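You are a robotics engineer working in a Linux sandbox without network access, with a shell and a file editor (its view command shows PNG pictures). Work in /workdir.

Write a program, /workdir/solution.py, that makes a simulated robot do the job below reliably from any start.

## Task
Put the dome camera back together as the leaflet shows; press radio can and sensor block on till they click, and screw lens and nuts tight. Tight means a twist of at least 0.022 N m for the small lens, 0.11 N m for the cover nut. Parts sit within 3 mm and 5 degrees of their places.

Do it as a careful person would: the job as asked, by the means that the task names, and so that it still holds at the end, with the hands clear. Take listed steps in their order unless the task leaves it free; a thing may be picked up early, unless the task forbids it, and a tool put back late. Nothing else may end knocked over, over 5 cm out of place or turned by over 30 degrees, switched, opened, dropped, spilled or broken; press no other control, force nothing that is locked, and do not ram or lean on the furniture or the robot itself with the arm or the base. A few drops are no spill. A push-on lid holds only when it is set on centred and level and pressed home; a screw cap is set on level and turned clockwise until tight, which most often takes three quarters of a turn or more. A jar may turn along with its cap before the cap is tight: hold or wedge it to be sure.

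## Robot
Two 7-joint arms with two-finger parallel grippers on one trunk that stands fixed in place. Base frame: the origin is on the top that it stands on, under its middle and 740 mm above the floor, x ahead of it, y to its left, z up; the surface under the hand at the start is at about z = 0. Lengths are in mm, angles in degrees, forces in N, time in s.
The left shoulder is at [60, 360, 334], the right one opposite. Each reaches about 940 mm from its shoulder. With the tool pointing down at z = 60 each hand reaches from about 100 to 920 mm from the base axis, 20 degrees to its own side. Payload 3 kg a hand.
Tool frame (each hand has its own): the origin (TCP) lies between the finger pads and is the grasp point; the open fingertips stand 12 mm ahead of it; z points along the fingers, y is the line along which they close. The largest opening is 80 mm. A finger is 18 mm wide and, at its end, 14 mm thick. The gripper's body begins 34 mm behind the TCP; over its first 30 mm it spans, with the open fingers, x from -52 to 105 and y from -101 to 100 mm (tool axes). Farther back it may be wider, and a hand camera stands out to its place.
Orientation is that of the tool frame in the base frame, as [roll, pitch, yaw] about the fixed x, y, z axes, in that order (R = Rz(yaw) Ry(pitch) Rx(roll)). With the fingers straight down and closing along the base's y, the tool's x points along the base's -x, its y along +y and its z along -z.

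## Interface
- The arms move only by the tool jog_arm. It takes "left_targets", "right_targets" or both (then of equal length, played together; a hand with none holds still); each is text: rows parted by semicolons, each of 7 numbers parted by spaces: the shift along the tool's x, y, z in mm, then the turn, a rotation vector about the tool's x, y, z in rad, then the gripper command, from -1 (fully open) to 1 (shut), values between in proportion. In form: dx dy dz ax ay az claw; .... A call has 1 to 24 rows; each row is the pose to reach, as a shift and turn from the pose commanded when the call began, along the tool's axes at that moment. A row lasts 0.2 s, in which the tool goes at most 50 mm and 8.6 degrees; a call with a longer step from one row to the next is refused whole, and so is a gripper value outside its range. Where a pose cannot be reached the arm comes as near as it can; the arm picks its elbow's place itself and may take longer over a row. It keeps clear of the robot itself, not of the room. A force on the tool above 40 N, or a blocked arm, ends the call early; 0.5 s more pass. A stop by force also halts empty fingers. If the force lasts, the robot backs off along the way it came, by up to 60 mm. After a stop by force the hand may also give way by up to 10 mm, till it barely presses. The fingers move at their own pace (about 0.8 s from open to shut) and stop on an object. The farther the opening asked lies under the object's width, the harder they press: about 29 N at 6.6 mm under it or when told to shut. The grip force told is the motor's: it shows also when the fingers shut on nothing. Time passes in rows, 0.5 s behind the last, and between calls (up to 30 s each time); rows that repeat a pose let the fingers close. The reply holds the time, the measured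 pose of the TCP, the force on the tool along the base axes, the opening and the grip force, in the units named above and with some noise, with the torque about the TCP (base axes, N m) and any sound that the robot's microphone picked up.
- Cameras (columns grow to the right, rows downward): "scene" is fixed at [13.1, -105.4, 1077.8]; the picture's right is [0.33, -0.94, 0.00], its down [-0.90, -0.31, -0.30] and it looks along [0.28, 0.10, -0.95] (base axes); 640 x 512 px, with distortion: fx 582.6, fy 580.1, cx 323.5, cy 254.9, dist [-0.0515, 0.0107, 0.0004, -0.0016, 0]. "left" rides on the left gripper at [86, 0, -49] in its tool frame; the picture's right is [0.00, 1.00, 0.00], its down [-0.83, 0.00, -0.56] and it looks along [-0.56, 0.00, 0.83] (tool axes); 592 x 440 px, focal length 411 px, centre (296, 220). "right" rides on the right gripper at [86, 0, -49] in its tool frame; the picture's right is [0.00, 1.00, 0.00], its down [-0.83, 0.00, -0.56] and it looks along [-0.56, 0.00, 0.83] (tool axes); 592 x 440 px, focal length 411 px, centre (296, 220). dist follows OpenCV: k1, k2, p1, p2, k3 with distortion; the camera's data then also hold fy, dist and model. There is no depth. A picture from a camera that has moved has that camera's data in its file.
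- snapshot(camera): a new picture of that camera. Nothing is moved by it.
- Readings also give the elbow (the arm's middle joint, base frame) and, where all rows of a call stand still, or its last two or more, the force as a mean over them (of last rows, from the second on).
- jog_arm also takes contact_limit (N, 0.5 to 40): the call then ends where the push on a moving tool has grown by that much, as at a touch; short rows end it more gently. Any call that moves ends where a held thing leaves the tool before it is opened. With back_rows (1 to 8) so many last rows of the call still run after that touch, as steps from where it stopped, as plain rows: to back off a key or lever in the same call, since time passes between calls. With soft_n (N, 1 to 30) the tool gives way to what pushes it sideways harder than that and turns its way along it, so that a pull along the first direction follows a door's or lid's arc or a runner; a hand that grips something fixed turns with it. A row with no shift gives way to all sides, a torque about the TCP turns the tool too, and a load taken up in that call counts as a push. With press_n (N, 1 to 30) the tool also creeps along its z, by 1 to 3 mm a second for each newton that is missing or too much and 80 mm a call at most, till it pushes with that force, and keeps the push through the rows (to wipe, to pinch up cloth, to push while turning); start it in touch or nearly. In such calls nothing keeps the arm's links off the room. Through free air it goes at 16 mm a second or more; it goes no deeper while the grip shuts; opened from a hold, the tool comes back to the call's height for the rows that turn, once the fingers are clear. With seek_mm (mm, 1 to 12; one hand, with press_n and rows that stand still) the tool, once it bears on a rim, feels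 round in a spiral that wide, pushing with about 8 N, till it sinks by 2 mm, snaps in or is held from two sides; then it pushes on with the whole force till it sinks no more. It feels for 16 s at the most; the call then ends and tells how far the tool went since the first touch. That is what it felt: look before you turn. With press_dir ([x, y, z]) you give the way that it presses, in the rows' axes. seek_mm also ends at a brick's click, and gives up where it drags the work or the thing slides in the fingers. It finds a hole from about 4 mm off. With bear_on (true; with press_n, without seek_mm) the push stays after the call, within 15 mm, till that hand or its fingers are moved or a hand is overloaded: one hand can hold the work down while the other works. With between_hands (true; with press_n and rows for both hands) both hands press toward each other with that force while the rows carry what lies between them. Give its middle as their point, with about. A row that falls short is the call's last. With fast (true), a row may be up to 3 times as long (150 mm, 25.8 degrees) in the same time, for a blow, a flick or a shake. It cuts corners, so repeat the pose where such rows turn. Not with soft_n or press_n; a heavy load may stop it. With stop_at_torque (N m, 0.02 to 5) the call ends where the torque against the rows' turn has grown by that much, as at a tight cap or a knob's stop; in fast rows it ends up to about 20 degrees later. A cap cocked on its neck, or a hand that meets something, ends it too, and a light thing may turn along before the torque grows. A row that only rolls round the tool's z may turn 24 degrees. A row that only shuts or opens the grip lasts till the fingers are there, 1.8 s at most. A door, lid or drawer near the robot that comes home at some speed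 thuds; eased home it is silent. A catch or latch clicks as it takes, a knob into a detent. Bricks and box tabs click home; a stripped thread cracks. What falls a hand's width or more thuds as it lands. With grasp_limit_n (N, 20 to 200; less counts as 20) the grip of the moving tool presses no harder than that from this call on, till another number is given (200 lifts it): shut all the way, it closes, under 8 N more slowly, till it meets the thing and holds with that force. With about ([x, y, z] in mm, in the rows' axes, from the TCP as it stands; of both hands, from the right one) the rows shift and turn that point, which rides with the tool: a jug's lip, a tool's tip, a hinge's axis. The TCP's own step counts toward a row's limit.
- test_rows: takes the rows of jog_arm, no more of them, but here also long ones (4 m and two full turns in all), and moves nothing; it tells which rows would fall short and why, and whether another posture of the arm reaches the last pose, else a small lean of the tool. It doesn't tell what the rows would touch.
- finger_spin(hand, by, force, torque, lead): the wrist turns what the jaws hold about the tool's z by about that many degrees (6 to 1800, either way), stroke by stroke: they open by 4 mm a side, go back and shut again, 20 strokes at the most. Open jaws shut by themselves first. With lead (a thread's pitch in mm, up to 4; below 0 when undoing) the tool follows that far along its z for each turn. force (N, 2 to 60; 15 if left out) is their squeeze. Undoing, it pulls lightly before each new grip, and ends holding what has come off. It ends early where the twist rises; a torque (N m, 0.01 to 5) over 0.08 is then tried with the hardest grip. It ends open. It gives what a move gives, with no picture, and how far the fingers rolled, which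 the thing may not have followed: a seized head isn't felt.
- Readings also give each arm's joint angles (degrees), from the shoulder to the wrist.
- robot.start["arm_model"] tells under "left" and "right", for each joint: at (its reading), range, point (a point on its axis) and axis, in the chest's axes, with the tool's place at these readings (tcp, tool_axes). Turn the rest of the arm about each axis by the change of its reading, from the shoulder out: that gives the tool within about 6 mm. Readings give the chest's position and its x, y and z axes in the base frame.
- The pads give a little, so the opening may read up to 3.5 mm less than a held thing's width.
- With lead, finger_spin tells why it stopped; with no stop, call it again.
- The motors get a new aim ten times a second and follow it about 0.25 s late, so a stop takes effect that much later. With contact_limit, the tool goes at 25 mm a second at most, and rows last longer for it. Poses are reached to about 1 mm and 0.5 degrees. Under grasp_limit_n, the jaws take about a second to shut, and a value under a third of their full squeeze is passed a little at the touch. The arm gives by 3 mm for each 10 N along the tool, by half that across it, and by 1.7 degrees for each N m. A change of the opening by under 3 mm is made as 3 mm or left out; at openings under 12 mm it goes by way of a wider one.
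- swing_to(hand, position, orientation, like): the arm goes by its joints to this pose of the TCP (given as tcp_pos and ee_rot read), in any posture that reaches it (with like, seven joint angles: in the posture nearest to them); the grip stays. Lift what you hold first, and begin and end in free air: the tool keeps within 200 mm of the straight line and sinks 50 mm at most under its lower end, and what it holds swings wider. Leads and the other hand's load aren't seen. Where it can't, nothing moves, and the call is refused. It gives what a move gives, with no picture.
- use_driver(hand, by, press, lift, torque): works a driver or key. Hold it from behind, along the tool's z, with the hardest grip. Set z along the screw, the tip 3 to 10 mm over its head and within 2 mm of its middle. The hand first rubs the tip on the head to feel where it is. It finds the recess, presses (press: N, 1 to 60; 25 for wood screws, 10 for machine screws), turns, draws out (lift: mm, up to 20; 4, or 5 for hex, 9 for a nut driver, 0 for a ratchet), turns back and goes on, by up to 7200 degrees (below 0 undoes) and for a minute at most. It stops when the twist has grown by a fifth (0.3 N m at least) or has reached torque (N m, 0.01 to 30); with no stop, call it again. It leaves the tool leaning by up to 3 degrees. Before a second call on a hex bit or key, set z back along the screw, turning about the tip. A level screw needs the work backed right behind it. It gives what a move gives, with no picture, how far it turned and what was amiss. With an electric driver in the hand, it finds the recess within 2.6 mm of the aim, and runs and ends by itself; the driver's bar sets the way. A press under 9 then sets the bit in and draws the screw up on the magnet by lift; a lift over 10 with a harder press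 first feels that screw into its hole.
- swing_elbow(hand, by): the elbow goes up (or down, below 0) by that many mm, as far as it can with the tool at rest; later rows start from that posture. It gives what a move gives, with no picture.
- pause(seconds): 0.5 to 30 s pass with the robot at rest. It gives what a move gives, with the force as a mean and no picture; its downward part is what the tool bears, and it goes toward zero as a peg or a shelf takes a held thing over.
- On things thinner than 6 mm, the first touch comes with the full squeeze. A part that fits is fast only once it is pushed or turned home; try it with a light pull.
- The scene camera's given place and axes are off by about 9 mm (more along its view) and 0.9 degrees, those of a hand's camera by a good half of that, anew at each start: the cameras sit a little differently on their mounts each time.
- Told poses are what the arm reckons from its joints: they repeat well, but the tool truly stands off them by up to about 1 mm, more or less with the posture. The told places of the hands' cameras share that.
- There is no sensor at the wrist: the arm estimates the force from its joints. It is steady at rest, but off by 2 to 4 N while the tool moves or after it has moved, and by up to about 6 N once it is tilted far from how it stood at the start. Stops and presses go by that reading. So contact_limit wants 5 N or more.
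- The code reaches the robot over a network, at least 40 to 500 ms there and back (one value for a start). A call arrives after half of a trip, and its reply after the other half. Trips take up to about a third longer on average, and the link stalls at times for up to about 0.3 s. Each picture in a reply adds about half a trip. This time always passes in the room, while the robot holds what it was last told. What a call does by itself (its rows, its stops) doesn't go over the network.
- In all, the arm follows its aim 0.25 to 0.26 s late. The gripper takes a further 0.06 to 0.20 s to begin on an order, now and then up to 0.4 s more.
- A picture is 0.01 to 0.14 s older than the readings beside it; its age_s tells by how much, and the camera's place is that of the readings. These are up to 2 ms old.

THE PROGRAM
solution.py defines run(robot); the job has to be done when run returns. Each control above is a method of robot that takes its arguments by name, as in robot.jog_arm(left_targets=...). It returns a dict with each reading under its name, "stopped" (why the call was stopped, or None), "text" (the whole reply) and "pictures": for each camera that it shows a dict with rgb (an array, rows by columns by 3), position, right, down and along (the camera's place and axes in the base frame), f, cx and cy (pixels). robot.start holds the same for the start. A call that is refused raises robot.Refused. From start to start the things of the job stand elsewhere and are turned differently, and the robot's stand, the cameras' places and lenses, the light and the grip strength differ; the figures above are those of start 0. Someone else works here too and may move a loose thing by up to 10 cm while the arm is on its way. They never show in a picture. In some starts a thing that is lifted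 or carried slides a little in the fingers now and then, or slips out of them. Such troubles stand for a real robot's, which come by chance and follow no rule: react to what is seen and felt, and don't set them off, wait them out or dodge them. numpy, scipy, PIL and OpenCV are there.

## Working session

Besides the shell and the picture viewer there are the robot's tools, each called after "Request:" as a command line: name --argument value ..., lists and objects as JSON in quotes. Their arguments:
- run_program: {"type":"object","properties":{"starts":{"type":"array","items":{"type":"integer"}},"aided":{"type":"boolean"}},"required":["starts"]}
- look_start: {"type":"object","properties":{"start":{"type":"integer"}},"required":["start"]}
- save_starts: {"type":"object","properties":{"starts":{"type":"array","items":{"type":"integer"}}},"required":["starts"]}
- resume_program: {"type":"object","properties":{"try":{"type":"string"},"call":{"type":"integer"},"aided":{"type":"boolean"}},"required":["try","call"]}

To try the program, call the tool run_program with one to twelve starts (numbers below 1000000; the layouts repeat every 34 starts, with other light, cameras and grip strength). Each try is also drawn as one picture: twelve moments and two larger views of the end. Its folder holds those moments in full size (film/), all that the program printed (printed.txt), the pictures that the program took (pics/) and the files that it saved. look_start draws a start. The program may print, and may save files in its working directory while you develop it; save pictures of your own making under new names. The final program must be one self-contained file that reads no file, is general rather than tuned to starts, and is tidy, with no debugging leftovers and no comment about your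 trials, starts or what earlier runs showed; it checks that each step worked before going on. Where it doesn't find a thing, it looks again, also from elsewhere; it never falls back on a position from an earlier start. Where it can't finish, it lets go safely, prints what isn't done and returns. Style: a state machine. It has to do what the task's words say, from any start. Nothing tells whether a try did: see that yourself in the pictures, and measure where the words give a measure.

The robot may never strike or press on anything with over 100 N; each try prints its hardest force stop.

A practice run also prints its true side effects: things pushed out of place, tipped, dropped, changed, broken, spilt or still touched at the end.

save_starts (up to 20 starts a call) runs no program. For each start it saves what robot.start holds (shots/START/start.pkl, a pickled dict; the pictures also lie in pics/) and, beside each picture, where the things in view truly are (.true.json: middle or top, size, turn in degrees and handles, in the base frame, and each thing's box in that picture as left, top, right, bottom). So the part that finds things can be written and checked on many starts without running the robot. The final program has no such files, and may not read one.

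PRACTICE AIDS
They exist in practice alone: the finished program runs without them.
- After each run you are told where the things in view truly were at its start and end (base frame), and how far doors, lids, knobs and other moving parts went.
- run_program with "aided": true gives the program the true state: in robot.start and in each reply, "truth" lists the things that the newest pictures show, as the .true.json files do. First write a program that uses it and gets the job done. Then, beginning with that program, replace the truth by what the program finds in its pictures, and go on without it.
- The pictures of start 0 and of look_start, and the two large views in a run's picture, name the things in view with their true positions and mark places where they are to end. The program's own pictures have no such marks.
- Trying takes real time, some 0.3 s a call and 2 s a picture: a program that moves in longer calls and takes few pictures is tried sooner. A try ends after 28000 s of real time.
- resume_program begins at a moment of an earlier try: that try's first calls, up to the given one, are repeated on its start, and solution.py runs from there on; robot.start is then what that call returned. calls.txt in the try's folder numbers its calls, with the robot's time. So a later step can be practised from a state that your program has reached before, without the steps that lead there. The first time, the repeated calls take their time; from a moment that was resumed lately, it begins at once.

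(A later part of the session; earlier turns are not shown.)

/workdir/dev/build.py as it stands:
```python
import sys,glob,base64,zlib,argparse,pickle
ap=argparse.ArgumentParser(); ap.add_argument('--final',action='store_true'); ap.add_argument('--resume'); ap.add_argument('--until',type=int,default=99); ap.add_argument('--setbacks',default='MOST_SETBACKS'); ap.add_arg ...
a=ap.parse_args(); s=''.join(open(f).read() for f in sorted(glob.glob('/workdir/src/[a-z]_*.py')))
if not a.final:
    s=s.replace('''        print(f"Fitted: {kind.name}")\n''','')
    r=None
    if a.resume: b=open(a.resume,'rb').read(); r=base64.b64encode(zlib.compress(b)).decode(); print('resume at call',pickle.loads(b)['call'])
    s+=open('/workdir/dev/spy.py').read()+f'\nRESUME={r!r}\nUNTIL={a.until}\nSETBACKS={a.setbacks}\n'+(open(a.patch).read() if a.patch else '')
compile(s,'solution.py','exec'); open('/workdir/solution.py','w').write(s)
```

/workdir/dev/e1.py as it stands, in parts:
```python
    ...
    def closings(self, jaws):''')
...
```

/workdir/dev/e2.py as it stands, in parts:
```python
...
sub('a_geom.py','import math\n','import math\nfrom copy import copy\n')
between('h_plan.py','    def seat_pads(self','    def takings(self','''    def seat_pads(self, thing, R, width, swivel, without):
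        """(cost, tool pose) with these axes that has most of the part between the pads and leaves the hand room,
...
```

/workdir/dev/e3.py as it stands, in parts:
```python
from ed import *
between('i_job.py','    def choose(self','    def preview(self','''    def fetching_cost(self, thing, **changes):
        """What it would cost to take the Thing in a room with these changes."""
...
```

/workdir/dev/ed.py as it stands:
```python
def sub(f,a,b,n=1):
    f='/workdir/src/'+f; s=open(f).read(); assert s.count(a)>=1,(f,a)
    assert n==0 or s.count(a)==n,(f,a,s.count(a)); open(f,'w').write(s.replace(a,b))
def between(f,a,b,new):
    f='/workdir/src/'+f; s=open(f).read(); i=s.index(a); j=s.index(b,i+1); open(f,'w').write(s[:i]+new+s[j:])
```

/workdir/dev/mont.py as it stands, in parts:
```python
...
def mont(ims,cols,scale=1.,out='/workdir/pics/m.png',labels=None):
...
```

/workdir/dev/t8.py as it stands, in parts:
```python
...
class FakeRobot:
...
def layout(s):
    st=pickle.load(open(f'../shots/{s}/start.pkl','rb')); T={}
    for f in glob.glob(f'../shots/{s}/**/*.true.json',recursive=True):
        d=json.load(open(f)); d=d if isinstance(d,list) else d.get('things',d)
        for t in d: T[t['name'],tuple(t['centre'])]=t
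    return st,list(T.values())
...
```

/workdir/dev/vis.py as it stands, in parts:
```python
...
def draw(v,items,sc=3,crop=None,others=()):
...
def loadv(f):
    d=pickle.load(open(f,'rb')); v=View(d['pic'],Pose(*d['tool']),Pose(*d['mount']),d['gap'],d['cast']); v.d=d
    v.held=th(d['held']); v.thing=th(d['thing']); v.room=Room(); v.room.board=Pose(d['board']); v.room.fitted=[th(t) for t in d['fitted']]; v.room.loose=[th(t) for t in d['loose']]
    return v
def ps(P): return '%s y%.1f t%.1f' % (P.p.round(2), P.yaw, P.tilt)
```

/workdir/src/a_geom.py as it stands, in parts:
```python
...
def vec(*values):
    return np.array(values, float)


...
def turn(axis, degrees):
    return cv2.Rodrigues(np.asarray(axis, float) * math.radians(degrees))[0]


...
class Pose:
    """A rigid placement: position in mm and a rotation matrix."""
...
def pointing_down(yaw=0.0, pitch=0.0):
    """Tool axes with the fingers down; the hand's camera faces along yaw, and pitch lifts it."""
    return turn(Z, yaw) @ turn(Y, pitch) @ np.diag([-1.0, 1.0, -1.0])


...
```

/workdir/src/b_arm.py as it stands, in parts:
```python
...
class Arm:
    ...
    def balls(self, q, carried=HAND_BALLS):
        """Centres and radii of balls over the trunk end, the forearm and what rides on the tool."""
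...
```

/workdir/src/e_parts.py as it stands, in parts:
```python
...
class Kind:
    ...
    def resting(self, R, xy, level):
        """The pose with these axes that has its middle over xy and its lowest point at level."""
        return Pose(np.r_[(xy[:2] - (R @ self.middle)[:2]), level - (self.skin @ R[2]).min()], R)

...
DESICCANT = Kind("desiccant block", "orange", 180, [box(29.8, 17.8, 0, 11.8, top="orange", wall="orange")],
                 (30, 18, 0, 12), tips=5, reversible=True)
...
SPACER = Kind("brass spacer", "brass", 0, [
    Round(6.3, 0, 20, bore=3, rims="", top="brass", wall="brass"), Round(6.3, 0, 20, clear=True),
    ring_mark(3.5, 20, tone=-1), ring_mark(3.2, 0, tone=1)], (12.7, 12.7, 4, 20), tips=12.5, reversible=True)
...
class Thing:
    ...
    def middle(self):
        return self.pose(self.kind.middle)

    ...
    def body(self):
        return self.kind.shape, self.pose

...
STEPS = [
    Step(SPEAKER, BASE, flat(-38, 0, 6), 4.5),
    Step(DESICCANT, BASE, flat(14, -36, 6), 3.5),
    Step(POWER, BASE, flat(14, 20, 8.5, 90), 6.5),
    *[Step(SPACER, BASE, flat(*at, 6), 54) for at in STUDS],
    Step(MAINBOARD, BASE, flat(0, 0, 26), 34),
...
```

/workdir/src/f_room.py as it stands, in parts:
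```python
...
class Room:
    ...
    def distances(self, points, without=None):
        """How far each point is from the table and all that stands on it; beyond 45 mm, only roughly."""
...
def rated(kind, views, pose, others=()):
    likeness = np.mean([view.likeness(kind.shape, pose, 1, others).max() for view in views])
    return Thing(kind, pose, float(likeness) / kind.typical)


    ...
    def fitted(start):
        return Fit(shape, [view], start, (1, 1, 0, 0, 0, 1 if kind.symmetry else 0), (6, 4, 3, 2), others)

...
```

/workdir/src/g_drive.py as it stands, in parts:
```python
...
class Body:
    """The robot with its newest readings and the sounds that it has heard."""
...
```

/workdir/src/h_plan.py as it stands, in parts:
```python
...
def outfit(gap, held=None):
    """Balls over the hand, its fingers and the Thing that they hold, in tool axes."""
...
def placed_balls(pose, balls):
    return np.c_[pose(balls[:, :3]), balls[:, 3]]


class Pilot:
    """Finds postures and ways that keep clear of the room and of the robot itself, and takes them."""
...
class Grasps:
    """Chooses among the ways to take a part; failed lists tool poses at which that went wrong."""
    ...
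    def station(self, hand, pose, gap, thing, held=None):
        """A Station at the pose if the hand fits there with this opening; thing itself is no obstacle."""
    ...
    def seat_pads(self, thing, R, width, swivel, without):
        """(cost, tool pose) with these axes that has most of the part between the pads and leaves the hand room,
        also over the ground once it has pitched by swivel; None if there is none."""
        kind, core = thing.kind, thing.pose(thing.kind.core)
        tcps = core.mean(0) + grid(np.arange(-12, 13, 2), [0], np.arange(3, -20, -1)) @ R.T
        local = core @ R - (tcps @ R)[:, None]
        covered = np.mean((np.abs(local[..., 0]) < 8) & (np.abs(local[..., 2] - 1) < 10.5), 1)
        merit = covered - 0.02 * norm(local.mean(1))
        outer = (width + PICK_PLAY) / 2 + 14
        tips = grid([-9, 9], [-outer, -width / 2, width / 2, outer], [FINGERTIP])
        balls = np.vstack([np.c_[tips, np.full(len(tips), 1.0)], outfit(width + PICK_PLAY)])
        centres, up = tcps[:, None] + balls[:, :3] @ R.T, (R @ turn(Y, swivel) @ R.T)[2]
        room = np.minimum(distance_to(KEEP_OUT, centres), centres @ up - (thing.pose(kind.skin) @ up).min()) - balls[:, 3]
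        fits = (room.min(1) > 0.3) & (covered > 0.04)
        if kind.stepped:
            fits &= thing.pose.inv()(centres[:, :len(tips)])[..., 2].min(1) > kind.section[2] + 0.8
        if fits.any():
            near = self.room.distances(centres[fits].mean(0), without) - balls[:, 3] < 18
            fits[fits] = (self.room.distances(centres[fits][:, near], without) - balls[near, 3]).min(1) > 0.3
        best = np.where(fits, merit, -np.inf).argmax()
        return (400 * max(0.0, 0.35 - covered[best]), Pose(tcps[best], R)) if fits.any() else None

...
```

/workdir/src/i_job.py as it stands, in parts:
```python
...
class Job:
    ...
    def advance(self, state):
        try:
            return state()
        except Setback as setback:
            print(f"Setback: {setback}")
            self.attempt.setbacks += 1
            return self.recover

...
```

```bash
cd /workdir/dev; cat > e4.py <<'E'
from ed import *
sub('h_plan.py','''            near = self.room.distances(centres[fits].mean(0), without) - balls[:, 3] < 18
''','''            room = self.room.distances(centres[fits].mean(0), without) - balls[:, 3]
            near = room <= max(20, room.min())
''')
sub('i_job.py','except Setback as setback:','except (Setback, ValueError, cv2.error) as setback:')
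E
python3 e4.py; python3 build.py;  (python3 t8.py $(seq 0 16) > /tmp/a.txt &  python3 t8.py $(seq 17 33) > /tmp/b.txt; wait); cat /tmp/a.txt /tmp/b.txt | grep -o "^[0-9]* [0-9]*\|\[[^]]*\][^]]*\]\|([a-z ]* t[0-9]* c[12][0-9][0-9])" | tr '\n' ' '; cat lg.sh ln.sh
```

```text
0 10 (desic r t23 c104) 1 10 2 20 3 11 4 7 5 6 6 11 (brass l t90 c134) 7 10 8 14 (desic r t0 c151) 9 6 10 10 11 15 (cover l t0 c124) 12 16 13 8 (power r t0 c146) 14 7 15 10 16 12 17 14 (brass l t0 c175) (cover l t90 c103) 18 9 [desiccant block NONE [166. 324.   6.] t0] 19 15 (senso r t0 c106) 20 11 21 9 22 6 23 10 (desic r t90 c158) 24 21 (cover r t0 c107) (cover l t0 c161) 25 8 26 11 (desic l t90 c129) 27 7 28 7 29 9 (desic l t0 c123) 30 30 (power l t17 c131) (cover l t0 c122) 31 11 (desic r t0 c153) (brass r t90 c145) 32 12 (desic l t19 c178) 33 7 #!/bin/bash
# lg.sh dir from-regex to-regex
awk -v a="$2" -v b="$3" '$0~a{f=1} f&&b!=""&&$0~b{print;exit} f' /workdir/runs/$1/log.txt | sed -E "s/'stopped': ['\"](stopped in row [0-9]+)? ?(\([a-z ]*\))?:? ?(.{0,45})[^}]*(, 'heard'[^}]*)\}/STOP \3 \4}/; s/'stopped': ['\"](stopped in row [0-9]+)? ?(\([a-z ]*\))?:? ?(.{0,45})[^}]*/STOP \3/; s/\{'seconds': 0.5\}//; s/array//g; s/'contact_limit'/cl/" | grep -v "pause" | if [ -z "$FULL" ]; then sed -E "s/ r\[[^]]*\]//; s/ T\[[^]]*\]//"; else cat; fi | cut -c1-${W:-210}
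#!/bin/bash
# ln.sh run from-call to-call
awk -v a="  #$2 " -v b=$3 '{if(match($0,/^  #[0-9]+/)){n=substr($0,4,RLENGTH-3)+0}} n>=A&&n<=b' A=$2 /workdir/runs/$1/log.txt | sed -E "s/; the commanded pose is now the measured one//; s/stopped in row ([0-9]+) \([a-z ]*\):/row \1/; s/array//g; s/'contact_limit'/cl/; s/the force on the tool changed by as much as was asked/TOUCH/; s/'(left|right) joints allow[^]]*\],? ?//; s/'head pan, tilt': \[[^]]*\],? ?//" | grep -v "pause" | if [ -z "$FULL" ]; then sed -E "s/ r\[[^]]*\]//; s/ T\[[^]]*\]//"; else cat; fi | cut -c1-${W:-230}
```

```bash
cd /workdir/dev; python3 build.py --until 6
```

```text
(no output)
```

Request:
run_program --starts '[2,23,17,31]' --aided true

```text
start 2: the program ran to its end; ended at 557 s after 400 calls; force stops 0; side effects: none; picture: runs/024_start2/film.png
truly, at the start (base frame, mm): power board middle [194.0, 274.0, 15.0], turned 49.0 degrees; desiccant block middle [184.0, -163.0, 12.0], turned -139.0 degrees; small loudspeaker middle [488.0, -45.0, 14.0], turned 150.0 degrees; brass spacer middle [174.0, 218.0, 6.0], turned 91.0 degrees; brass spacer middle [225.0, 108.0, 18.0], turned 59.0 degrees; brass spacer middle [263.0, 316.0, 18.0], turned -93.0 degrees; camera mainboard middle [339.0, 200.0, 20.0], turned -90.0 degrees; infrared ring middle [245.0, -190.0, 18.0], turned -90.0 degrees; lens hood middle [353.0, -316.0, 13.0], turned 116.0 degrees; black liner middle [450.0, 15.0, 20.0], turned -90.0 degrees; clear bubble middle [348.0, -216.0, 27.0], turned 83.0 degrees; dome cover middle [313.0, -454.0, 30.0], turned 76.0 degrees; radio can middle [410.0, -99.0, 14.0], turned -56.0 degrees; sensor block middle [483.0, 107.0, 19.0], turned 65.0 degrees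; small lens middle [374.0, 320.0, 17.0], turned 9.0 degrees; cover nut middle [145.0, -142.0, 7.0], turned 2.0 degrees
truly, at the end (base frame, mm): power board middle [194.0, 274.0, 15.0], turned 49.0 degrees; desiccant block middle [477.0, -71.0, 14.0], turned 180.0 degrees; small loudspeaker middle [262.0, -55.0, 20.0], turned -165.0 degrees; brass spacer middle [174.0, 218.0, 6.0], turned 91.0 degrees; brass spacer middle [225.0, 108.0, 18.0], turned 59.0 degrees; camera mainboard middle [339.0, 200.0, 20.0], turned -90.0 degrees; infrared ring middle [245.0, -190.0, 18.0], turned -90.0 degrees; lens hood middle [353.0, -316.0, 13.0], turned 116.0 degrees; black liner middle [450.0, 15.0, 20.0], turned -90.0 degrees; clear bubble middle [348.0, -216.0, 27.0], turned 83.0 degrees; dome cover middle [313.0, -454.0, 30.0], turned 76.0 degrees; radio can middle [410.0, -99.0, 14.0], turned -56.0 degrees; cover nut middle [145.0, -142.0, 7.0], turned 2.0 degrees; cover nut middle [288.0, -244.0, 15.0], turned -39.0 degrees; cover nut middle [191.0, -463.0, 10.0], turned 178.0 degrees; dome camera leaflet middle [633.0, -49.0, 133.0], turned -90.0 degrees
done 1, calls 400, pics 64, clock 557, real 619

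start 23: the program ran to its end; ended at 687 s after 409 calls; force stops 0; side effects: none; picture: runs/024_start23/film.png
truly, at the start (base frame, mm): power board middle [175.0, 142.0, 11.0], turned -88.0 degrees; desiccant block middle [174.0, 324.0, 9.0], turned -146.0 degrees; small loudspeaker middle [492.0, -16.0, 14.0], turned -118.0 degrees; brass spacer middle [301.0, 61.0, 18.0], turned -160.0 degrees; brass spacer middle [171.0, 71.0, 6.0], turned 85.0 degrees; brass spacer middle [241.0, 272.0, 18.0], turned 56.0 degrees; camera mainboard middle [339.0, 200.0, 20.0], turned -90.0 degrees; infrared ring middle [245.0, -190.0, 18.0], turned -90.0 degrees; lens hood middle [310.0, -190.0, 13.0], turned -90.0 degrees; black liner middle [370.0, -189.0, 20.0], turned -6.0 degrees; clear bubble middle [468.0, -149.0, 27.0], turned -28.0 degrees; dome cover middle [394.0, -422.0, 30.0], turned -35.0 degrees; radio can middle [474.0, 118.0, 14.0], turned -161.0 degrees; sensor block middle [447.0, -38.0, 19.0], turned 3.0 degrees; small lens middle [369.0, 323.0, 17.0], turned 127.0 degrees; cover nut middle [267.0, -281.0, 15.0], turned -179.0 degrees
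truly, at the end (base frame, mm): power board middle [314.0, -35.0, 24.0], turned -90.0 degrees; desiccant block middle [314.0, -91.0, 20.0], turned -91.0 degrees; small loudspeaker middle [263.0, -55.0, 20.0], turned -72.0 degrees; brass spacer middle [265.0, -5.0, 24.0], turned -160.0 degrees; brass spacer middle [265.0, -105.0, 24.0], turned 114.0 degrees; brass spacer middle [361.0, -55.0, 24.0], turned 24.0 degrees; infrared ring middle [245.0, -190.0, 18.0], turned -90.0 degrees; lens hood middle [310.0, -190.0, 13.0], turned -90.0 degrees; black liner middle [370.0, -189.0, 20.0], turned -6.0 degrees; clear bubble middle [468.0, -149.0, 27.0], turned -28.0 degrees; dome cover middle [394.0, -422.0, 30.0], turned -35.0 degrees; sensor block middle [447.0, -38.0, 19.0], turned 3.0 degrees; cover nut middle [267.0, -281.0, 15.0], turned -179.0 degrees; cover nut middle [176.0, -269.0, 10.0], turned -90.0 degrees; cover nut middle [215.0, -360.0, 15.0], turned 105.0 degrees; dome base middle [300.0, -55.0, 38.0], turned -90.0 degrees
done 6, calls 407, pics 66, clock 686, real 810

start 17: the program ran to its end; ended at 620 s after 369 calls; force stops 0; side effects: none; picture: runs/024_start17/film.png
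truly, at the start (base frame, mm): power board middle [129.0, 166.0, 12.0], turned -70.0 degrees; desiccant block middle [98.0, 80.0, 6.0], turned -121.0 degrees; small loudspeaker middle [315.0, 30.0, 14.0], turned -90.0 degrees; brass spacer middle [95.0, -250.0, 10.0], turned -86.0 degrees; brass spacer middle [188.0, 53.0, 18.0], turned 115.0 degrees; brass spacer middle [241.0, 257.0, 18.0], turned -135.0 degrees; camera mainboard middle [289.0, 150.0, 20.0], turned -90.0 degrees; infrared ring middle [195.0, -240.0, 18.0], turned -90.0 degrees; lens hood middle [444.0, -365.0, 13.0], turned 9.0 degrees; black liner middle [410.0, -164.0, 20.0], turned -120.0 degrees; clear bubble middle [409.0, -56.0, 27.0], turned -28.0 degrees; dome cover middle [306.0, -408.0, 30.0], turned 90.0 degrees; radio can middle [423.0, 9.0, 14.0], turned -107.0 degrees; sensor block middle [428.0, 99.0, 19.0], turned 173.0 degrees; small lens middle [426.0, 198.0, 17.0], turned -34.0 degrees; cover nut middle [127.0, -170.0, 10.0], turned 85.0 degrees
truly, at the end (base frame, mm): power board middle [264.0, -85.0, 24.0], turned -90.0 degrees; desiccant block middle [264.0, -141.0, 20.0], turned -90.0 degrees; small loudspeaker middle [212.0, -105.0, 20.0], turned -105.0 degrees; brass spacer middle [215.0, -155.0, 24.0], turned 100.0 degrees; brass spacer middle [311.0, -105.0, 24.0], turned 117.0 degrees; brass spacer middle [215.0, -55.0, 24.0], turned 153.0 degrees; infrared ring middle [195.0, -240.0, 18.0], turned -90.0 degrees; lens hood middle [444.0, -365.0, 13.0], turned 9.0 degrees; black liner middle [410.0, -164.0, 20.0], turned -120.0 degrees; clear bubble middle [409.0, -56.0, 27.0], turned -28.0 degrees; dome cover middle [306.0, -408.0, 30.0], turned 90.0 degrees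; radio can middle [423.0, 9.0, 14.0], turned -107.0 degrees; sensor block middle [428.0, 99.0, 19.0], turned 173.0 degrees; small lens middle [426.0, 198.0, 17.0], turned -34.0 degrees; cover nut middle [127.0, -170.0, 10.0], turned 85.0 degrees; cover nut middle [30.0, -219.0, 7.0], turned -50.0 degrees
Setback in pick desiccant block : the fingers did not close on the desiccant block
done 6, calls 369, pics 61, clock 620, real 756

start 31: the program ran to its end; ended at 2433 s after 961 calls; force stops 0; side effects: none; picture: runs/024_start31/film.png
truly, at the start (base frame, mm): power board middle [167.0, 238.0, 11.0], turned 59.0 degrees; desiccant block middle [174.0, 299.0, 6.0], turned -97.0 degrees; small loudspeaker middle [461.0, 22.0, 14.0], turned -177.0 degrees; brass spacer middle [175.0, 147.0, 6.0], turned 94.0 degrees; brass spacer middle [194.0, 52.0, 18.0], turned 19.0 degrees; brass spacer middle [235.0, 272.0, 18.0], turned 10.0 degrees; camera mainboard middle [339.0, 200.0, 20.0], turned -90.0 degrees; infrared ring middle [245.0, -190.0, 18.0], turned -90.0 degrees; lens hood middle [310.0, -190.0, 13.0], turned -90.0 degrees; black liner middle [375.0, -217.0, 20.0], turned 167.0 degrees; clear bubble middle [470.0, -228.0, 27.0], turned -2.0 degrees; dome cover middle [391.0, -408.0, 30.0], turned 171.0 degrees; radio can middle [451.0, -144.0, 14.0], turned -12.0 degrees; sensor block middle [464.0, 142.0, 19.0], turned 159.0 degrees; small lens middle [499.0, 219.0, 17.0], turned -44.0 degrees; cover nut middle [201.0, -305.0, 15.0], turned 64.0 degrees
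truly, at the end (base frame, mm): power board middle [314.0, -35.0, 24.0], turned -90.0 degrees; desiccant block middle [314.0, -92.0, 20.0], turned 90.0 degrees; small loudspeaker middle [263.0, -56.0, 20.0], turned -176.0 degrees; brass spacer middle [265.0, -106.0, 24.0], turned 96.0 degrees; brass spacer middle [265.0, -6.0, 24.0], turned 11.0 degrees; brass spacer middle [361.0, -55.0, 24.0], turned -22.0 degrees; infrared ring middle [245.0, -190.0, 18.0], turned -90.0 degrees; lens hood middle [310.0, -190.0, 13.0], turned -90.0 degrees; black liner middle [375.0, -217.0, 20.0], turned 168.0 degrees; clear bubble middle [470.0, -228.0, 27.0], turned -2.0 degrees; dome cover middle [391.0, -408.0, 30.0], turned 171.0 degrees; radio can middle [451.0, -144.0, 14.0], turned -12.0 degrees; sensor block middle [464.0, 142.0, 19.0], turned 159.0 degrees; small lens middle [499.0, 219.0, 17.0], turned -44.0 degrees; cover nut middle [201.0, -305.0, 15.0], turned 64.0 degrees; cover nut middle [164.0, -169.0, 7.0], turned 63.0 degrees
Setback in pick loudspeaker : the fingers did not close on the loudspeaker
Setback in search brass spacer : the brass spacer is not in sight
Setback in search brass spacer : the brass spacer is not in sight
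Setback in search brass spacer : the brass spacer is not in sight
Setback in search brass spacer : the brass spacer is not in sight
Setback in search brass spacer : the brass spacer is not in sight
done 6, calls 961, pics 234, clock 2432, real 2970
```

```bash
cd /workdir/dev; grep -v "^  #\|PIC\|loose" ../runs/024_start2/log.txt | sed -n '/CHOOSE \[desic/,$p' | cut -c1-220 | sed 's/array//g' | head -50
```

```text
CHOOSE [desiccant block] real 222
INSPECT [desiccant block] real 222
  identify desiccant block 1 [ 185.35 -166.32    9.94] y125.3 t49.7 1.15
  identify desiccant block 2 [ 183.54 -165.4     7.53] y121.1 t29.8 0.96
  recognised True desiccant block [ 183.54 -165.4     7.53] y121.1 t29.8 0.96
  plan ('left', False, 82, np.float64(30.6), 20, ([ 186.76, -157.52,   24.67]), ([-0.03, -0.31, -0.95]), 16, ([475.56, -70.13,  27.93]), ([ 0.19, -0.11, -0.98]))
APPROACH [desiccant block] real 234
  recognised True desiccant block [ 184.36 -165.33    6.23] y123.6 t20.9 0.84
  plan ('left', False, 74, np.float64(30.7), 28, ([ 184.61, -159.44,   23.23]), ([-0.03, -0.31, -0.95]), 10, ([476.59, -70.57,  27.01]), ([-0.02,  0.  , -1.  ]))
CARRY [desiccant block] real 246
   via [ 50.  21.  10. 127.   6.  22.  68.] from [ 58.  17.  20. 145.  14.   2.  96.] to [ 44.  28.   2. 116.  -0.  37.  46.]
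SET_DOWN [desiccant block] real 250
   bare True
INSPECT [desiccant block] real 258
  identify desiccant block 1 [480.34 -71.16   8.  ] y90.5 t0.0 1.13
  recognised True desiccant block [480.34 -71.16   8.  ] y90.5 t0.0 1.13
  plan ('left', False, 53, np.float64(30.0), 29, ([480.34, -71.16,  22.  ]), ([ 0.,  0., -1.]), 23, ([476.33, -70.58,  22.  ]), ([ 0.,  0., -1.]))
APPROACH [desiccant block] real 263
  recognised True desiccant block [479.94 -71.26   7.98] y90.7 t0.0 1.28
  plan ('left', False, 41, np.float64(30.0), 23, ([479.94, -71.26,  21.98]), ([ 0.,  0., -1.]), 18, ([476.33, -70.58,  22.  ]), ([ 0.,  0., -1.]))
CARRY [desiccant block] real 275
SET_DOWN [desiccant block] real 276
   bare True
INSPECT [desiccant block] real 285
  identify desiccant block 1 [476.44 -70.6    8.  ] y90.7 t0.0 1.14
  recognised True desiccant block [476.44 -70.6    8.  ] y90.7 t0.0 1.14
  plan ('left', False, 47, np.float64(30.0), 23, ([476.44, -70.6 ,  22.  ]), ([ 0.,  0., -1.]), 23, ([476.33, -70.58,  22.  ]), ([ 0.,  0., -1.]))
APPROACH [desiccant block] real 290
  recognised True desiccant block [476.43 -70.9    8.  ] y90.9 t0.0 1.29
  plan ('left', False, 36, np.float64(30.0), 18, ([476.43, -70.9 ,  22.  ]), ([ 0.,  0., -1.]), 18, ([476.33, -70.58,  22.  ]), ([ 0.,  0., -1.]))
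CARRY [desiccant block] real 303
SET_DOWN [desiccant block] real 304
   bare True
INSPECT [desiccant block] real 312
  identify desiccant block 1 [476.33 -70.84   8.  ] y90.1 t0.0 1.16
  recognised True desiccant block [476.33 -70.84   8.  ] y90.1 t0.0 1.16
  plan ('left', False, 47, np.float64(30.0), 23, ([476.33, -70.84,  22.  ]), ([ 0.,  0., -1.]), 23, ([476.33, -70.58,  22.  ]), ([ 0.,  0., -1.]))
APPROACH [desiccant block] real 317
  recognised True desiccant block [476.2  -71.39   7.99] y89.9 t0.0 1.3
  plan ('left', False, 36, np.float64(30.0), 18, ([476.2 , -71.39,  21.99]), ([ 0.,  0., -1.]), 18, ([476.33, -70.58,  22.  ]), ([ 0.,  0., -1.]))
CARRY [desiccant block] real 329
SET_DOWN [desiccant block] real 331
   bare True
INSPECT [desiccant block] real 341
  identify desiccant block 1 [477.26 -70.6    8.  ] y90.6 t0.0 1.16
  recognised True desiccant block [477.26 -70.6    8.  ] y90.6 t0.0 1.16
  plan ('left', False, 47, np.float64(30.0), 23, ([477.26, -70.6 ,  22.  ]), ([ 0.,  0., -1.]), 23, ([476.33, -70.58,  22.  ]), ([ 0.,  0., -1.]))
APPROACH [desiccant block] real 345
  recognised True desiccant block [477.15 -70.73   7.99] y90.4 t0.0 1.32
  plan ('left', False, 36, np.float64(30.0), 18, ([477.15, -70.73,  21.99]), ([ 0.,  0., -1.]), 18, ([476.33, -70.58,  22.  ]), ([ 0.,  0., -1.]))
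```

```bash
cd /workdir/dev; grep -v "^  #\|loose" ../runs/024_start31/log.txt | sed -n '/CHOOSE \[brass/,$p' | cut -c1-200 | sed 's/array//g' | grep -v PIC | head -130 | tail -75
```

```text
   via [ 76.   8.   7. 132. -50.  52. -36.] from [ 74.  17.   2. 135.  -1.  27. -12.] to [ 78.  24.  10. 129. -72.  54. -35.]
  recognised False brass spacer [186.05 148.19   8.47] y104.7 t97.1 0.54
SEARCH [brass spacer] real 685
   via [ 57.  -2.   8. 130. -54.  52.  -8.] from [ 79.  24.  10. 129. -72.  54. -35.] to [ 35. -40.   0.  85.   0. 100.   0.]
   via [-31.  -7.  10. 123.  -5.  94.   6.] from [-43. -25.  -8. 161. -17.  91. -11.] to [-32.  13.  12. 113.   3.  88.  10.]
  SETBACK the brass spacer is not in sight
RECOVER [brass spacer] real 1034
CHOOSE [brass spacer] real 1034
SEARCH [brass spacer] real 1034
   via [30. 10.  3. 97. 12. 94. 15.] from [-32.  13.  12. 113.   3.  88.  10.] to [66. 26.  5. 95. 12. 91. 22.]
CHOOSE [brass spacer] real 1051
INSPECT [brass spacer] real 1051
  identify brass spacer 1 [166.68 147.32   5.23] y107.6 t77.7 1.14
  identify brass spacer 2 [166.14 147.52   4.73] y106.9 t86.2 0.9
  recognised True brass spacer [186.09 147.79   6.06] y74.7 t93.8 0.9
  plan ('right', False, 417, np.float64(12.7), 192, ([171.09, 147.59,  16.52]), ([ 0.72,  0.01, -0.69]), 142, ([444.88,   9.79,  25.81]), ([-0.29, -0.5 , -0.82]))
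APPROACH [brass spacer] real 1067
   via [ 72.  14.   5. 135. -38.  48.  -5.] from [ 75.  17.   2. 135.  -1.  27. -12.] to [ 74.  25.  15. 128. -72.  56. -35.]
  recognised False brass spacer [186.12 148.17   8.4 ] y77.2 t95.9 0.54
SEARCH [brass spacer] real 1073
   via [ 57.   9.  14. 131. -53.  53.  -4.] from [ 73.  25.  16. 128. -72.  56. -35.] to [66. 26.  5. 95. 12. 91. 22.]
CHOOSE [brass spacer] real 1149
INSPECT [brass spacer] real 1149
  identify brass spacer 1 [185.99 147.89   9.33] y-78.0 t101.5 0.9
  identify brass spacer 2 [166.34 147.34   4.29] y103.8 t85.6 0.74
  recognised True brass spacer [186.26 148.02   5.83] y80.2 t94.4 0.74
  plan ('right', False, 430, np.float64(12.7), 200, ([171.28, 147.51,  16.17]), ([ 0.72,  0.02, -0.69]), 146, ([444.87,   9.77,  25.85]), ([-0.29, -0.5 , -0.82]))
APPROACH [brass spacer] real 1167
   via [ 77.   8.   5. 132. -50.  52. -26.] from [ 76.  17.   1. 135.  -1.  27.  18.] to [ 79.  24.   9. 129. -72.  53. -36.]
  recognised False brass spacer [186.   148.     8.24] y81.6 t96.5 0.54
SEARCH [brass spacer] real 1173
   via [ 61.   8.   9. 132. -52.  51.  -5.] from [ 79.  24.  10. 129. -72.  54. -36.] to [66. 26.  5. 95. 12. 91. 22.]
  SETBACK the brass spacer is not in sight
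RECOVER [brass spacer] real 1489
CHOOSE [brass spacer] real 1489
SEARCH [brass spacer] real 1489
CHOOSE [brass spacer] real 1504
INSPECT [brass spacer] real 1504
  identify brass spacer 1 [166.95 146.51   5.44] y73.2 t76.1 1.04
  identify brass spacer 2 [167.07 146.81   2.49] y139.5 t82.6 0.81
  recognised True brass spacer [186.89 147.56   5.06] y44.8 t97.4 0.81
  plan ('right', False, 294, np.float64(12.7), 29, ([175.  , 147.11,  13.52]), ([ 0.,  0., -1.]), 5, ([437.79,   0.95,  25.13]), ([-0., -0., -1.]))
APPROACH [brass spacer] real 1520
  recognised False brass spacer [186.67 148.14   6.28] y45.6 t96.9 0.53
SEARCH [brass spacer] real 1525
CHOOSE [brass spacer] real 1568
INSPECT [brass spacer] real 1568
  identify brass spacer 1 [166.92 147.07   5.64] y79.6 t75.6 0.99
  identify brass spacer 2 [186.85 147.6    7.75] y-80.9 t102.9 0.74
  recognised True brass spacer [186.85 147.6    7.75] y-80.9 t102.9 0.74
  plan ('right', False, 290, np.float64(12.7), 25, ([175.15, 147.64,  14.07]), ([ 0.,  0., -1.]), 5, ([437.82,   0.95,  24.85]), ([ 0.,  0., -1.]))
APPROACH [brass spacer] real 1584
  recognised False brass spacer [186.49 147.97   7.58] y-76.5 t98.5 0.45
SEARCH [brass spacer] real 1589
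  SETBACK the brass spacer is not in sight
RECOVER [brass spacer] real 1933
CHOOSE [brass spacer] real 1933
SEARCH [brass spacer] real 1933
CHOOSE [brass spacer] real 1948
INSPECT [brass spacer] real 1948
  identify brass spacer 1 [186.42 148.6    9.54] y-132.3 t102.0 0.85
  identify brass spacer 2 [167.18 147.63   2.28] y78.3 t82.3 0.78
  recognised True brass spacer [186.98 148.65   4.96] y107.6 t97.7 0.78
  plan ('right', False, 295, np.float64(12.7), 30, ([175.1 , 148.04,  13.36]), ([ 0.,  0., -1.]), 5, ([437.79,   0.95,  25.11]), ([ 0., -0., -1.]))
APPROACH [brass spacer] real 1967
  recognised False brass spacer [186.65 148.22   5.45] y108.7 t93.9 0.49
SEARCH [brass spacer] real 1972
CHOOSE [brass spacer] real 2010
INSPECT [brass spacer] real 2010
  identify brass spacer 1 [166.86 147.04   6.16] y134.2 t78.0 0.95
  identify brass spacer 2 [187.18 148.09   6.15] y-105.5 t104.0 0.76
  recognised True brass spacer [187.18 148.09   6.15] y-105.5 t104.0 0.76
  plan ('right', False, 288, np.float64(12.7), 23, ([175.55, 147.62,  14.24]), ([ 0.,  0., -1.]), 5, ([437.83,   0.95,  26.91]), ([-0., -0., -1.]))
APPROACH [brass spacer] real 2026
  recognised False brass spacer [184.36 148.06  17.7 ] y-103.8 t105.0 0.27
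```

```bash
cd /workdir/dev; grep -n -B6 "recognised False brass" ../runs/024_start31/log.txt | grep "PIC\|recog" | cut -c1-120 | head -12; cat mont.py; cat > t42.py <<'E'
from t8 import *
v=loadv(sorted(glob.glob('../runs/024_start2/v*.pkl'))[-1]); st,T=layout(2); body=Body(FakeRobot(st)); room=v.room
print([(t.kind.name,ps(t.pose)) for t in room.fitted]); print([(t.kind.name,t.middle.round(),round(t.score,2)) for t in room.loose])
G=Grasps(Pilot(body,room)); goal=room.fitted[0].pose*STEPS[1].place
for jaw,w in DESICCANT.closings((0,90)):
    grip=Pose((0,0,17),pointing_down(jaw-90)); B=placed_balls(goal*grip,outfit(w+7)); d=room.distances(B[:,:3])-B[:,3]
    print(jaw,w,d.min(),d.argmin(),[bool(G.station(h,goal*grip,w+7,None)) for h in body.hands])
E
python3 t42.py
```

```text
473-  recognised True brass spacer [186.12 148.06   5.64] y103.1 t95.0 0.88
478-  PIC v056
479:  recognised False brass spacer [185.97 148.06   6.42] y105.3 t93.1 0.45
516-  PIC v063
517:  recognised False brass spacer [186.05 148.19   8.47] y104.7 t97.1 0.54
649-  PIC v090
650:  recognised False brass spacer [186.12 148.17   8.4 ] y77.2 t95.9 0.54
695-  PIC v098
696:  recognised False brass spacer [186.   148.     8.24] y81.6 t96.5 0.54
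823-  recognised True brass spacer [186.89 147.56   5.06] y44.8 t97.4 0.81
828-  PIC v125
829:  recognised False brass spacer [186.67 148.14   6.28] y45.6 t96.9 0.53
import sys,pickle,numpy as np,cv2
def load(p):
    if p.endswith('.pkl'): return pickle.load(open(p,'rb'))['pic']['rgb'][:,:,::-1].copy()
    return cv2.imread(p)
def mont(ims,cols,scale=1.,out='/workdir/pics/m.png',labels=None):
    ims=[cv2.resize(i,None,fx=scale,fy=scale,interpolation=cv2.INTER_CUBIC if scale>1 else cv2.INTER_AREA) for i in ims]
    h=max(i.shape[0] for i in ims); w=max(i.shape[1] for i in ims)
    rows=(len(ims)+cols-1)//cols
    W=np.zeros((rows*h,cols*w,3),np.uint8)
    for k,i in enumerate(ims):
        W[(k//cols)*h:(k//cols)*h+i.shape[0],(k%cols)*w:(k%cols)*w+i.shape[1]]=i
        if labels: cv2.putText(W,str(labels[k]),((k%cols)*w+3,(k//cols)*h+14),0,0.45,(0,255,255),1,cv2.LINE_AA)
    cv2.imwrite(out,W)
if __name__=='__main__':
    cols=int(sys.argv[1]); sc=float(sys.argv[2]); fs=sys.argv[3:]
    mont([load(f) for f in fs],cols,sc,labels=[f.split('/')[-1] for f in fs])
[('dome base', '[300.4  -54.54   8.  ] y-0.0 t0.0'), ('loudspeaker', '[262.86 -54.74  14.  ] y30.5 t0.0')]
[('mainboard', array([329., 201.,  20.]), 1.21), ('power board', array([194., 275.,  14.]), 1.03), ('sensor block', array([484., 109.,  18.]), 1.14), ('infrared ring', array([ 249., -192.,   11.]), 1.09), ('clear bubble', array([ 348., -216.,   27.]), 1.26), ('black liner', array([450.,  16.,  19.]), 1.21), ('dome cover', array([ 313., -454.,   30.]), 1.1), ('brass spacer', array([262., 318.,  18.]), 1.19), ('brass spacer', array([224., 110.,  18.]), 1.14), ('cover nut', array([ 145., -141.,    7.]), 1.29), ('small lens', array([372., 322.,  17.]), 1.26), ('lens hood', array([ 353., -316.,   12.]), 1.1), ('radio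 can', array([410., -99.,  14.]), 1.07), ('cover nut', array([ 288., -244.,   15.]), 1.06), ('lens hood', array([49., 66., 14.]), 0.8), ('radio can', array([551., 154.,   6.]), 0.82), ('brass spacer', array([174., 219.,   6.]), 0.53), ('small lens', array([594., 161.,   9.]), 0.75), ('cover nut', array([ 242., -445.,   18.]), 0.71)]
0 30 -0.6576565804734926 2 [False, False]
90 18 3.5065110989851997 45 [True, True]
180 30 -0.6576565804734678 21 [False, False]
270 18 3.5065110989851997 46 [True, True]
```

```bash
cd /workdir/dev; cat > t43.py <<'E'
from vis import *
ims=[]
for n in (54,55,56,63,125,90):
    v=loadv(f'../runs/024_start31/v{n:03d}.pkl'); P=SPACER.resting(turn(Y,-90),vec(176,147.8,0),0)
    r=rated(SPACER,[v],P); print(n,v.d['state'],round(r.score,2))
    ims+=[draw(v,[(SPACER.shape,P)],4,300)]
mont(ims,3)
E
python3 t43.py
```

```text
54 inspect 0.68
55 inspect 0.7
56 approach 0.44
63 approach 0.46
125 approach 0.48
90 approach 0.48
```

View /workdir/pics/m.png

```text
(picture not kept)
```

```bash
cd /workdir; cat src/d_view.py
```

```text
# ---------------------------------------------------------------- pictures and edge fitting

# Hues as (log red/green, log blue/green) under white light.
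HUES = {"mat": [(-0.31, -0.19), (-0.2, -0.26), (-0.45, -0.24)], "table": [(0.23, -0.32), (0.33, -0.5)],
        "grey": [(0, 0), (0.05, -0.06), (0, 0.12)], "blue": [(-0.45, 0.75), (-0.25, 0.45)],
        "orange": [(0.68, -1.1), (0.55, -0.8), (0.8, -1.6)], "brass": [(0.25, -1.1), (0.15, -0.8), (0.3, -1.6)],
        "red": [(0.9, 0.0), (0.5, -0.03)], "teal": [(-0.9, 0.0), (-0.6, -0.03)], "green": [(-0.75, -0.55), (-0.5, -0.5)],
        "violet": [(0.18, 0.56)]}
EDGE_BINS = 16


class View:
    """One picture of a hand's camera with the poses that belong to it."""

    def __init__(self, picture, tool, mount, gap, cast=(0, 0)):
        self.image = picture["rgb"].astype(np.float32)
        self.soft = cv2.GaussianBlur(self.image, (0, 0), 0.7)
        self.f, self.centre = float(picture["f"]), vec(picture["cx"], picture["cy"])
        self.tool, self.camera, self.fingers, self.cast = tool, tool * mount, finger_shape(gap), cast

    @cached_property
    def chroma(self):
        level = np.log(cv2.GaussianBlur(self.image, (0, 0), 1.1) + 4)
        return level[..., ::2] - level[..., 1:2]

    @cached_property
    def colours(self):
        """For each colour's name, how far each pixel is of that colour."""
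        u, v = (self.chroma[..., i] - np.float32(self.cast[i]) for i in range(2))
        far = {name: np.min([np.hypot(u - a, v - b) for a, b in hues], 0) for name, hues in HUES.items()}
        nearest = np.min(list(far.values()), 0)
        maps = {name: np.clip(1 - (value - nearest) / 0.08, 0, 1) for name, value in far.items()}
        ground = np.float32(np.maximum(maps["mat"], maps["table"]) == 1) + 1e-3
        level = np.log(self.soft.mean(2) + 4)
        level -= cv2.blur(level * ground, (141, 141)) / cv2.blur(ground, (141, 141))
        maps["dark"] = np.maximum(maps["grey"] * np.clip(1 - 4 * level, 0, 1), np.clip(-2.0 - 4 * level, 0, 1))
        maps["light"] = maps["grey"] * np.clip(1 + 4 * level, 0, 1)
        maps["glossy"] = np.maximum(maps["green"], maps["light"])
        maps["hole"] = np.maximum(np.maximum(maps["mat"], maps["table"]), maps["dark"])
        return maps

    @cached_property
    def edge_maps(self):
        """For each direction, how clear an edge near each pixel is that runs across it: unsigned, rising, falling."""
        scale = 1 / (8 * (cv2.blur(self.soft.mean(2), (7, 7)) + 25))[..., None]
        gx, gy = cv2.Sobel(self.soft, -1, 1, 0) * scale, cv2.Sobel(self.soft, -1, 0, 1) * scale
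        xx, xy, yy, bright_x, bright_y = dot(gx, gx), dot(gx, gy), dot(gy, gy), gx.sum(2), gy.sum(2)
        maps = []
        for angle in np.arange(EDGE_BINS // 2) * 2 * math.pi / EDGE_BINS:
            c, s = math.cos(angle), math.sin(angle)
            across = np.abs(c * c * xx + 2 * c * s * xy + s * s * yy)
            clear = edge_weight(np.sqrt(across) - 1.2 * np.sqrt(np.abs(xx + yy - across)))
            rising = c * bright_x + s * bright_y > 0
            maps.append([cv2.GaussianBlur(m, (0, 0), 0.7) for m in (clear, clear * rising, clear * ~rising)])
        return maps

    @cached_property
    def wide_edge_maps(self):
        return np.array([[cv2.dilate(m, np.ones((4, 4))) for m in tones] for tones in self.edge_maps])

    def pixels(self, in_camera):
        return in_camera[..., :2] / np.maximum(in_camera[..., 2:], 1.0) * self.f + self.centre

    def project(self, points):
        return self.pixels(self.camera.inv()(points))

    def on_level(self, pixels, z):
        """Where the rays through these pixels meet the level z."""
        pixels = np.asarray(pixels, float)
        rays = np.concatenate([(pixels - self.centre) / self.f, np.ones((*pixels.shape[:-1], 1))], -1) @ self.camera.R.T
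        return self.camera.p + rays * ((z - self.camera.p[2]) / np.minimum(rays[..., 2:], -1e-3))

    def sample(self, pixels, image=None):
        spots = pixels.reshape(-1, 2).astype(np.float32)
        padded = np.zeros((-(-max(len(spots), 1) // 1024) * 1024, 2), np.float32)
        padded[:len(spots)] = spots
        values = cv2.remap(self.soft if image is None else image, padded.reshape(-1, 1024, 2), None,
                           cv2.INTER_LINEAR, borderMode=cv2.BORDER_REPLICATE)
        return values.reshape(len(padded), -1)[:len(spots)].reshape(*pixels.shape[:-1], -1)

    def shows(self, points, others=(), border=4):
        """Which points lie in the picture and are not behind the fingers or the other (shape, pose) pairs."""
        local = self.camera.inv()(points)
        pixels, size = self.pixels(local), self.image.shape[1::-1]
        seen = (local[:, 2] > 20) & (pixels > border).all(1) & (pixels < vec(*size) - 1 - border).all(1)
        for shape, pose in ((self.fingers, self.tool), *others):
            back = pose.inv()
            seen &= ~hidden_by(shape, back(points), back(self.camera.p))
        return seen

    def outline(self, shape, pose, others=(), spacing=4.0):
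        """Visible edge points of a shape with their directions, in the shape's own axes."""
        eye = pose.inv()(self.camera.p)
        step = spacing * norm(eye) / self.f
        rows = np.vstack([row for piece in shape for row in piece.edges(eye, step)])
        return rows[self.shows(pose(rows[:, :3]), others) & ~hidden_by(shape, rows[:, :3], eye)]

    def patches(self, shape, pose, others=()):
        """(colour, pixel) for visible points on the shape's coloured faces."""
        eye = pose.inv()(self.camera.p)
        found = []
        for colour, points in [pair for piece in shape for pair in piece.patches(7 * norm(eye) / self.f)]:
            seen = self.shows(pose(points), others) & ~hidden_by(shape, points, eye)
            found += [(colour, pixel) for pixel in self.project(pose(points[seen]))]
        return found

    def sweep(self, samples, reach):
        """Mean of (map, pixel) samples for each shift of the pixels by up to reach."""
        total, (height, width) = np.zeros((2 * reach + 1,) * 2, np.float32), self.image.shape[:2]
        for image, (u, v) in samples:
            u, v = round(u) - reach, round(v) - reach
            patch = image[max(v, 0):min(v + len(total), height), max(u, 0):min(u + len(total), width)]
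            total[max(-v, 0):max(-v, 0) + patch.shape[0], max(-u, 0):max(-u, 0) + patch.shape[1]] += patch
        return total / max(len(samples), 1)

    def edge_points(self, shape, pose, others):
        """Visible edge points of a shape, with the direction and the tone by which each picks its edge map."""
        rows = self.outline(shape, pose, others, spacing=5.0)
        _, _, across = self.edge_frames(rows, self.camera.inv() * pose)
        bins = np.round(np.arctan2(across[:, 1], across[:, 0]) * EDGE_BINS / (2 * np.pi)).astype(int) % EDGE_BINS
        tones = (rows[:, 6] * np.where(bins < EDGE_BINS // 2, 1, -1)).astype(int)
        return pose(rows[:, :3]), bins % (EDGE_BINS // 2), tones

    def likeness(self, shape, pose, reach, others=()):
        """How well edges and colours agree with the shape, for each shift of it in the picture by up to reach."""
        points, bins, tones = self.edge_points(shape, pose, others)
        edges = [(self.edge_maps[b][t], spot) for b, t, spot in zip(bins, tones, self.project(points).tolist())]
        colours = [(self.colours[colour], pixel.tolist()) for colour, pixel in self.patches(shape, pose, others)]
        return self.sweep(edges, reach) * (0.15 + 0.85 * self.sweep(colours, reach)) * min(1.0, len(points) / 12)

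    def evidence(self, shape, pose, shifts, others=()):
        """For each shift of the shape in the room, how many of its edge points speak for it rather than against."""
        points, bins, tones = self.edge_points(shape, pose, others)
        spots = np.clip(self.project(points + shifts[:, None]).round(), 0, vec(*self.image.shape[1::-1]) - 1).astype(int)
        return (self.wide_edge_maps[bins, tones, spots[..., 1], spots[..., 0]] - 0.3).sum(1)

    def search(self, shape, pose, reach, others=()):
        """The best likeness within reach pixels, and the pose slid level to there."""
        likeness = self.likeness(shape, pose, reach, others)
        row, column = np.unravel_index(likeness.argmax(), likeness.shape)
        spot = self.on_level(self.project(pose.p) + (column - reach, row - reach), pose.p[2])
        return float(likeness.max()), Pose(spot, pose.R)

    def edge_frames(self, rows, in_camera):
        """Pixels of edge points, and unit vectors along and across the edges."""
        spots = self.pixels(in_camera(rows[:, :3]))
        along = unit(self.pixels(in_camera(rows[:, :3] + 0.05 * rows[:, 3:6])) - spots)
        return spots, along, along[:, ::-1] * (1, -1)

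    def match(self, spots, along, across, tone, reach):
        """Offset across each edge to the best step in colour, and that step's contrast."""
        offsets = np.arange(-reach - 1, reach + 1.01, 0.5)
        strip = (spots[:, None, None] + offsets[:, None, None] * across[:, None, None]
                 + vec(-1.3, 0, 1.3)[:, None] * along[:, None, None])
        profile = self.sample(strip).mean(2)
        change = profile[:, 2:] - profile[:, :-2]
        slope = norm(change) * (change.sum(-1) * tone[:, None] >= 0) / (profile.mean((1, 2))[:, None] + 25)
        before, middle, after = slope[:, :-2], slope[:, 1:-1], slope[:, 2:]
        offsets = offsets[2:-2]
        merit = np.sqrt(middle) * ((middle >= before) & (middle >= after)) * np.exp(-(offsets / reach) ** 2)
        rows, best = np.arange(len(spots)), merit.argmax(1)
        a, b, c = before[rows, best], middle[rows, best], after[rows, best]
        shift = np.clip(0.5 * (a - c) / np.minimum(a - 2 * b + c, -1e-9), -0.5, 0.5)
        return offsets[best] + 0.5 * shift, b * (merit[rows, best] > 0)


def edge_weight(contrast):
    return np.clip((contrast - 0.02) / 0.08, 0, 1)


def fit_edges(shape, views, placed, spread, reaches, others=()):
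    """Parameters x that lay the shape's edges on the pictures; placed(x, view) gives (shape pose, camera pose).

    Also returns the share of the edge points that found a clear edge close by, and their number.
    """
    x, support, count = np.zeros(len(spread)), 0.0, 0
    prior = np.diag(1 / np.asarray(spread, float) ** 2)

    def in_camera(values, view):
        pose, camera = placed(values, view)
        return camera.inv() * pose

    for reach in reaches:
        slopes, offsets, weights = [], [], []
        for view in views:
            pose, view.camera = placed(x, view)
            rows = view.outline(shape, pose, others)
            if len(rows) < 6:
                continue
            spots, along, across = view.edge_frames(rows, in_camera(x, view))
            offset, contrast = view.match(spots, along, across, rows[:, 6], reach)
            moved = [view.pixels(in_camera(x + step, view)(rows[:, :3])) for step in 1e-4 * np.eye(len(x))]
            slopes.append(dot(np.array(moved) - spots, across).T / 1e-4)
            offsets.append(offset)
            weights.append(edge_weight(contrast))
        if not slopes:
            return x, 0.0, 0
        J, offset, weight = np.vstack(slopes), np.concatenate(offsets), np.concatenate(weights)
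        step = np.zeros_like(x)
        for scale in (reach, reach / 2, reach / 3, reach / 4):
            trust = weight / (1 + ((offset - J @ step) / scale) ** 2) ** 2
            step = np.linalg.solve((J.T * trust) @ J + prior, (J.T * trust) @ offset - prior @ x)
        x = x + step
        support, count = float(np.mean(weight * (np.abs(offset - J @ step) < 1.0))), len(offset)
    return x, support, count


class Fit:
    """A shape's pose as fitted to pictures, moving only within spread (3 shifts in mm, 3 turns in degrees)."""

    def __init__(self, shape, views, guess, spread, reaches=(5, 3, 2), others=(), axes=None):
        axes = np.eye(3) if axes is None else axes
        spread = np.array(spread, float) * np.repeat([1, math.pi / 180], 3)
        free = spread > 0

        def pose_at(x):
            step = np.zeros(6)
            step[free] = x
            return guess.nudged(np.r_[axes @ step[:3], axes @ step[3:]])

        x, self.support, self.count = fit_edges(shape, views, lambda x, view: (pose_at(x), view.camera),
                                                spread[free], reaches, others)
        self.pose = pose_at(x)
```

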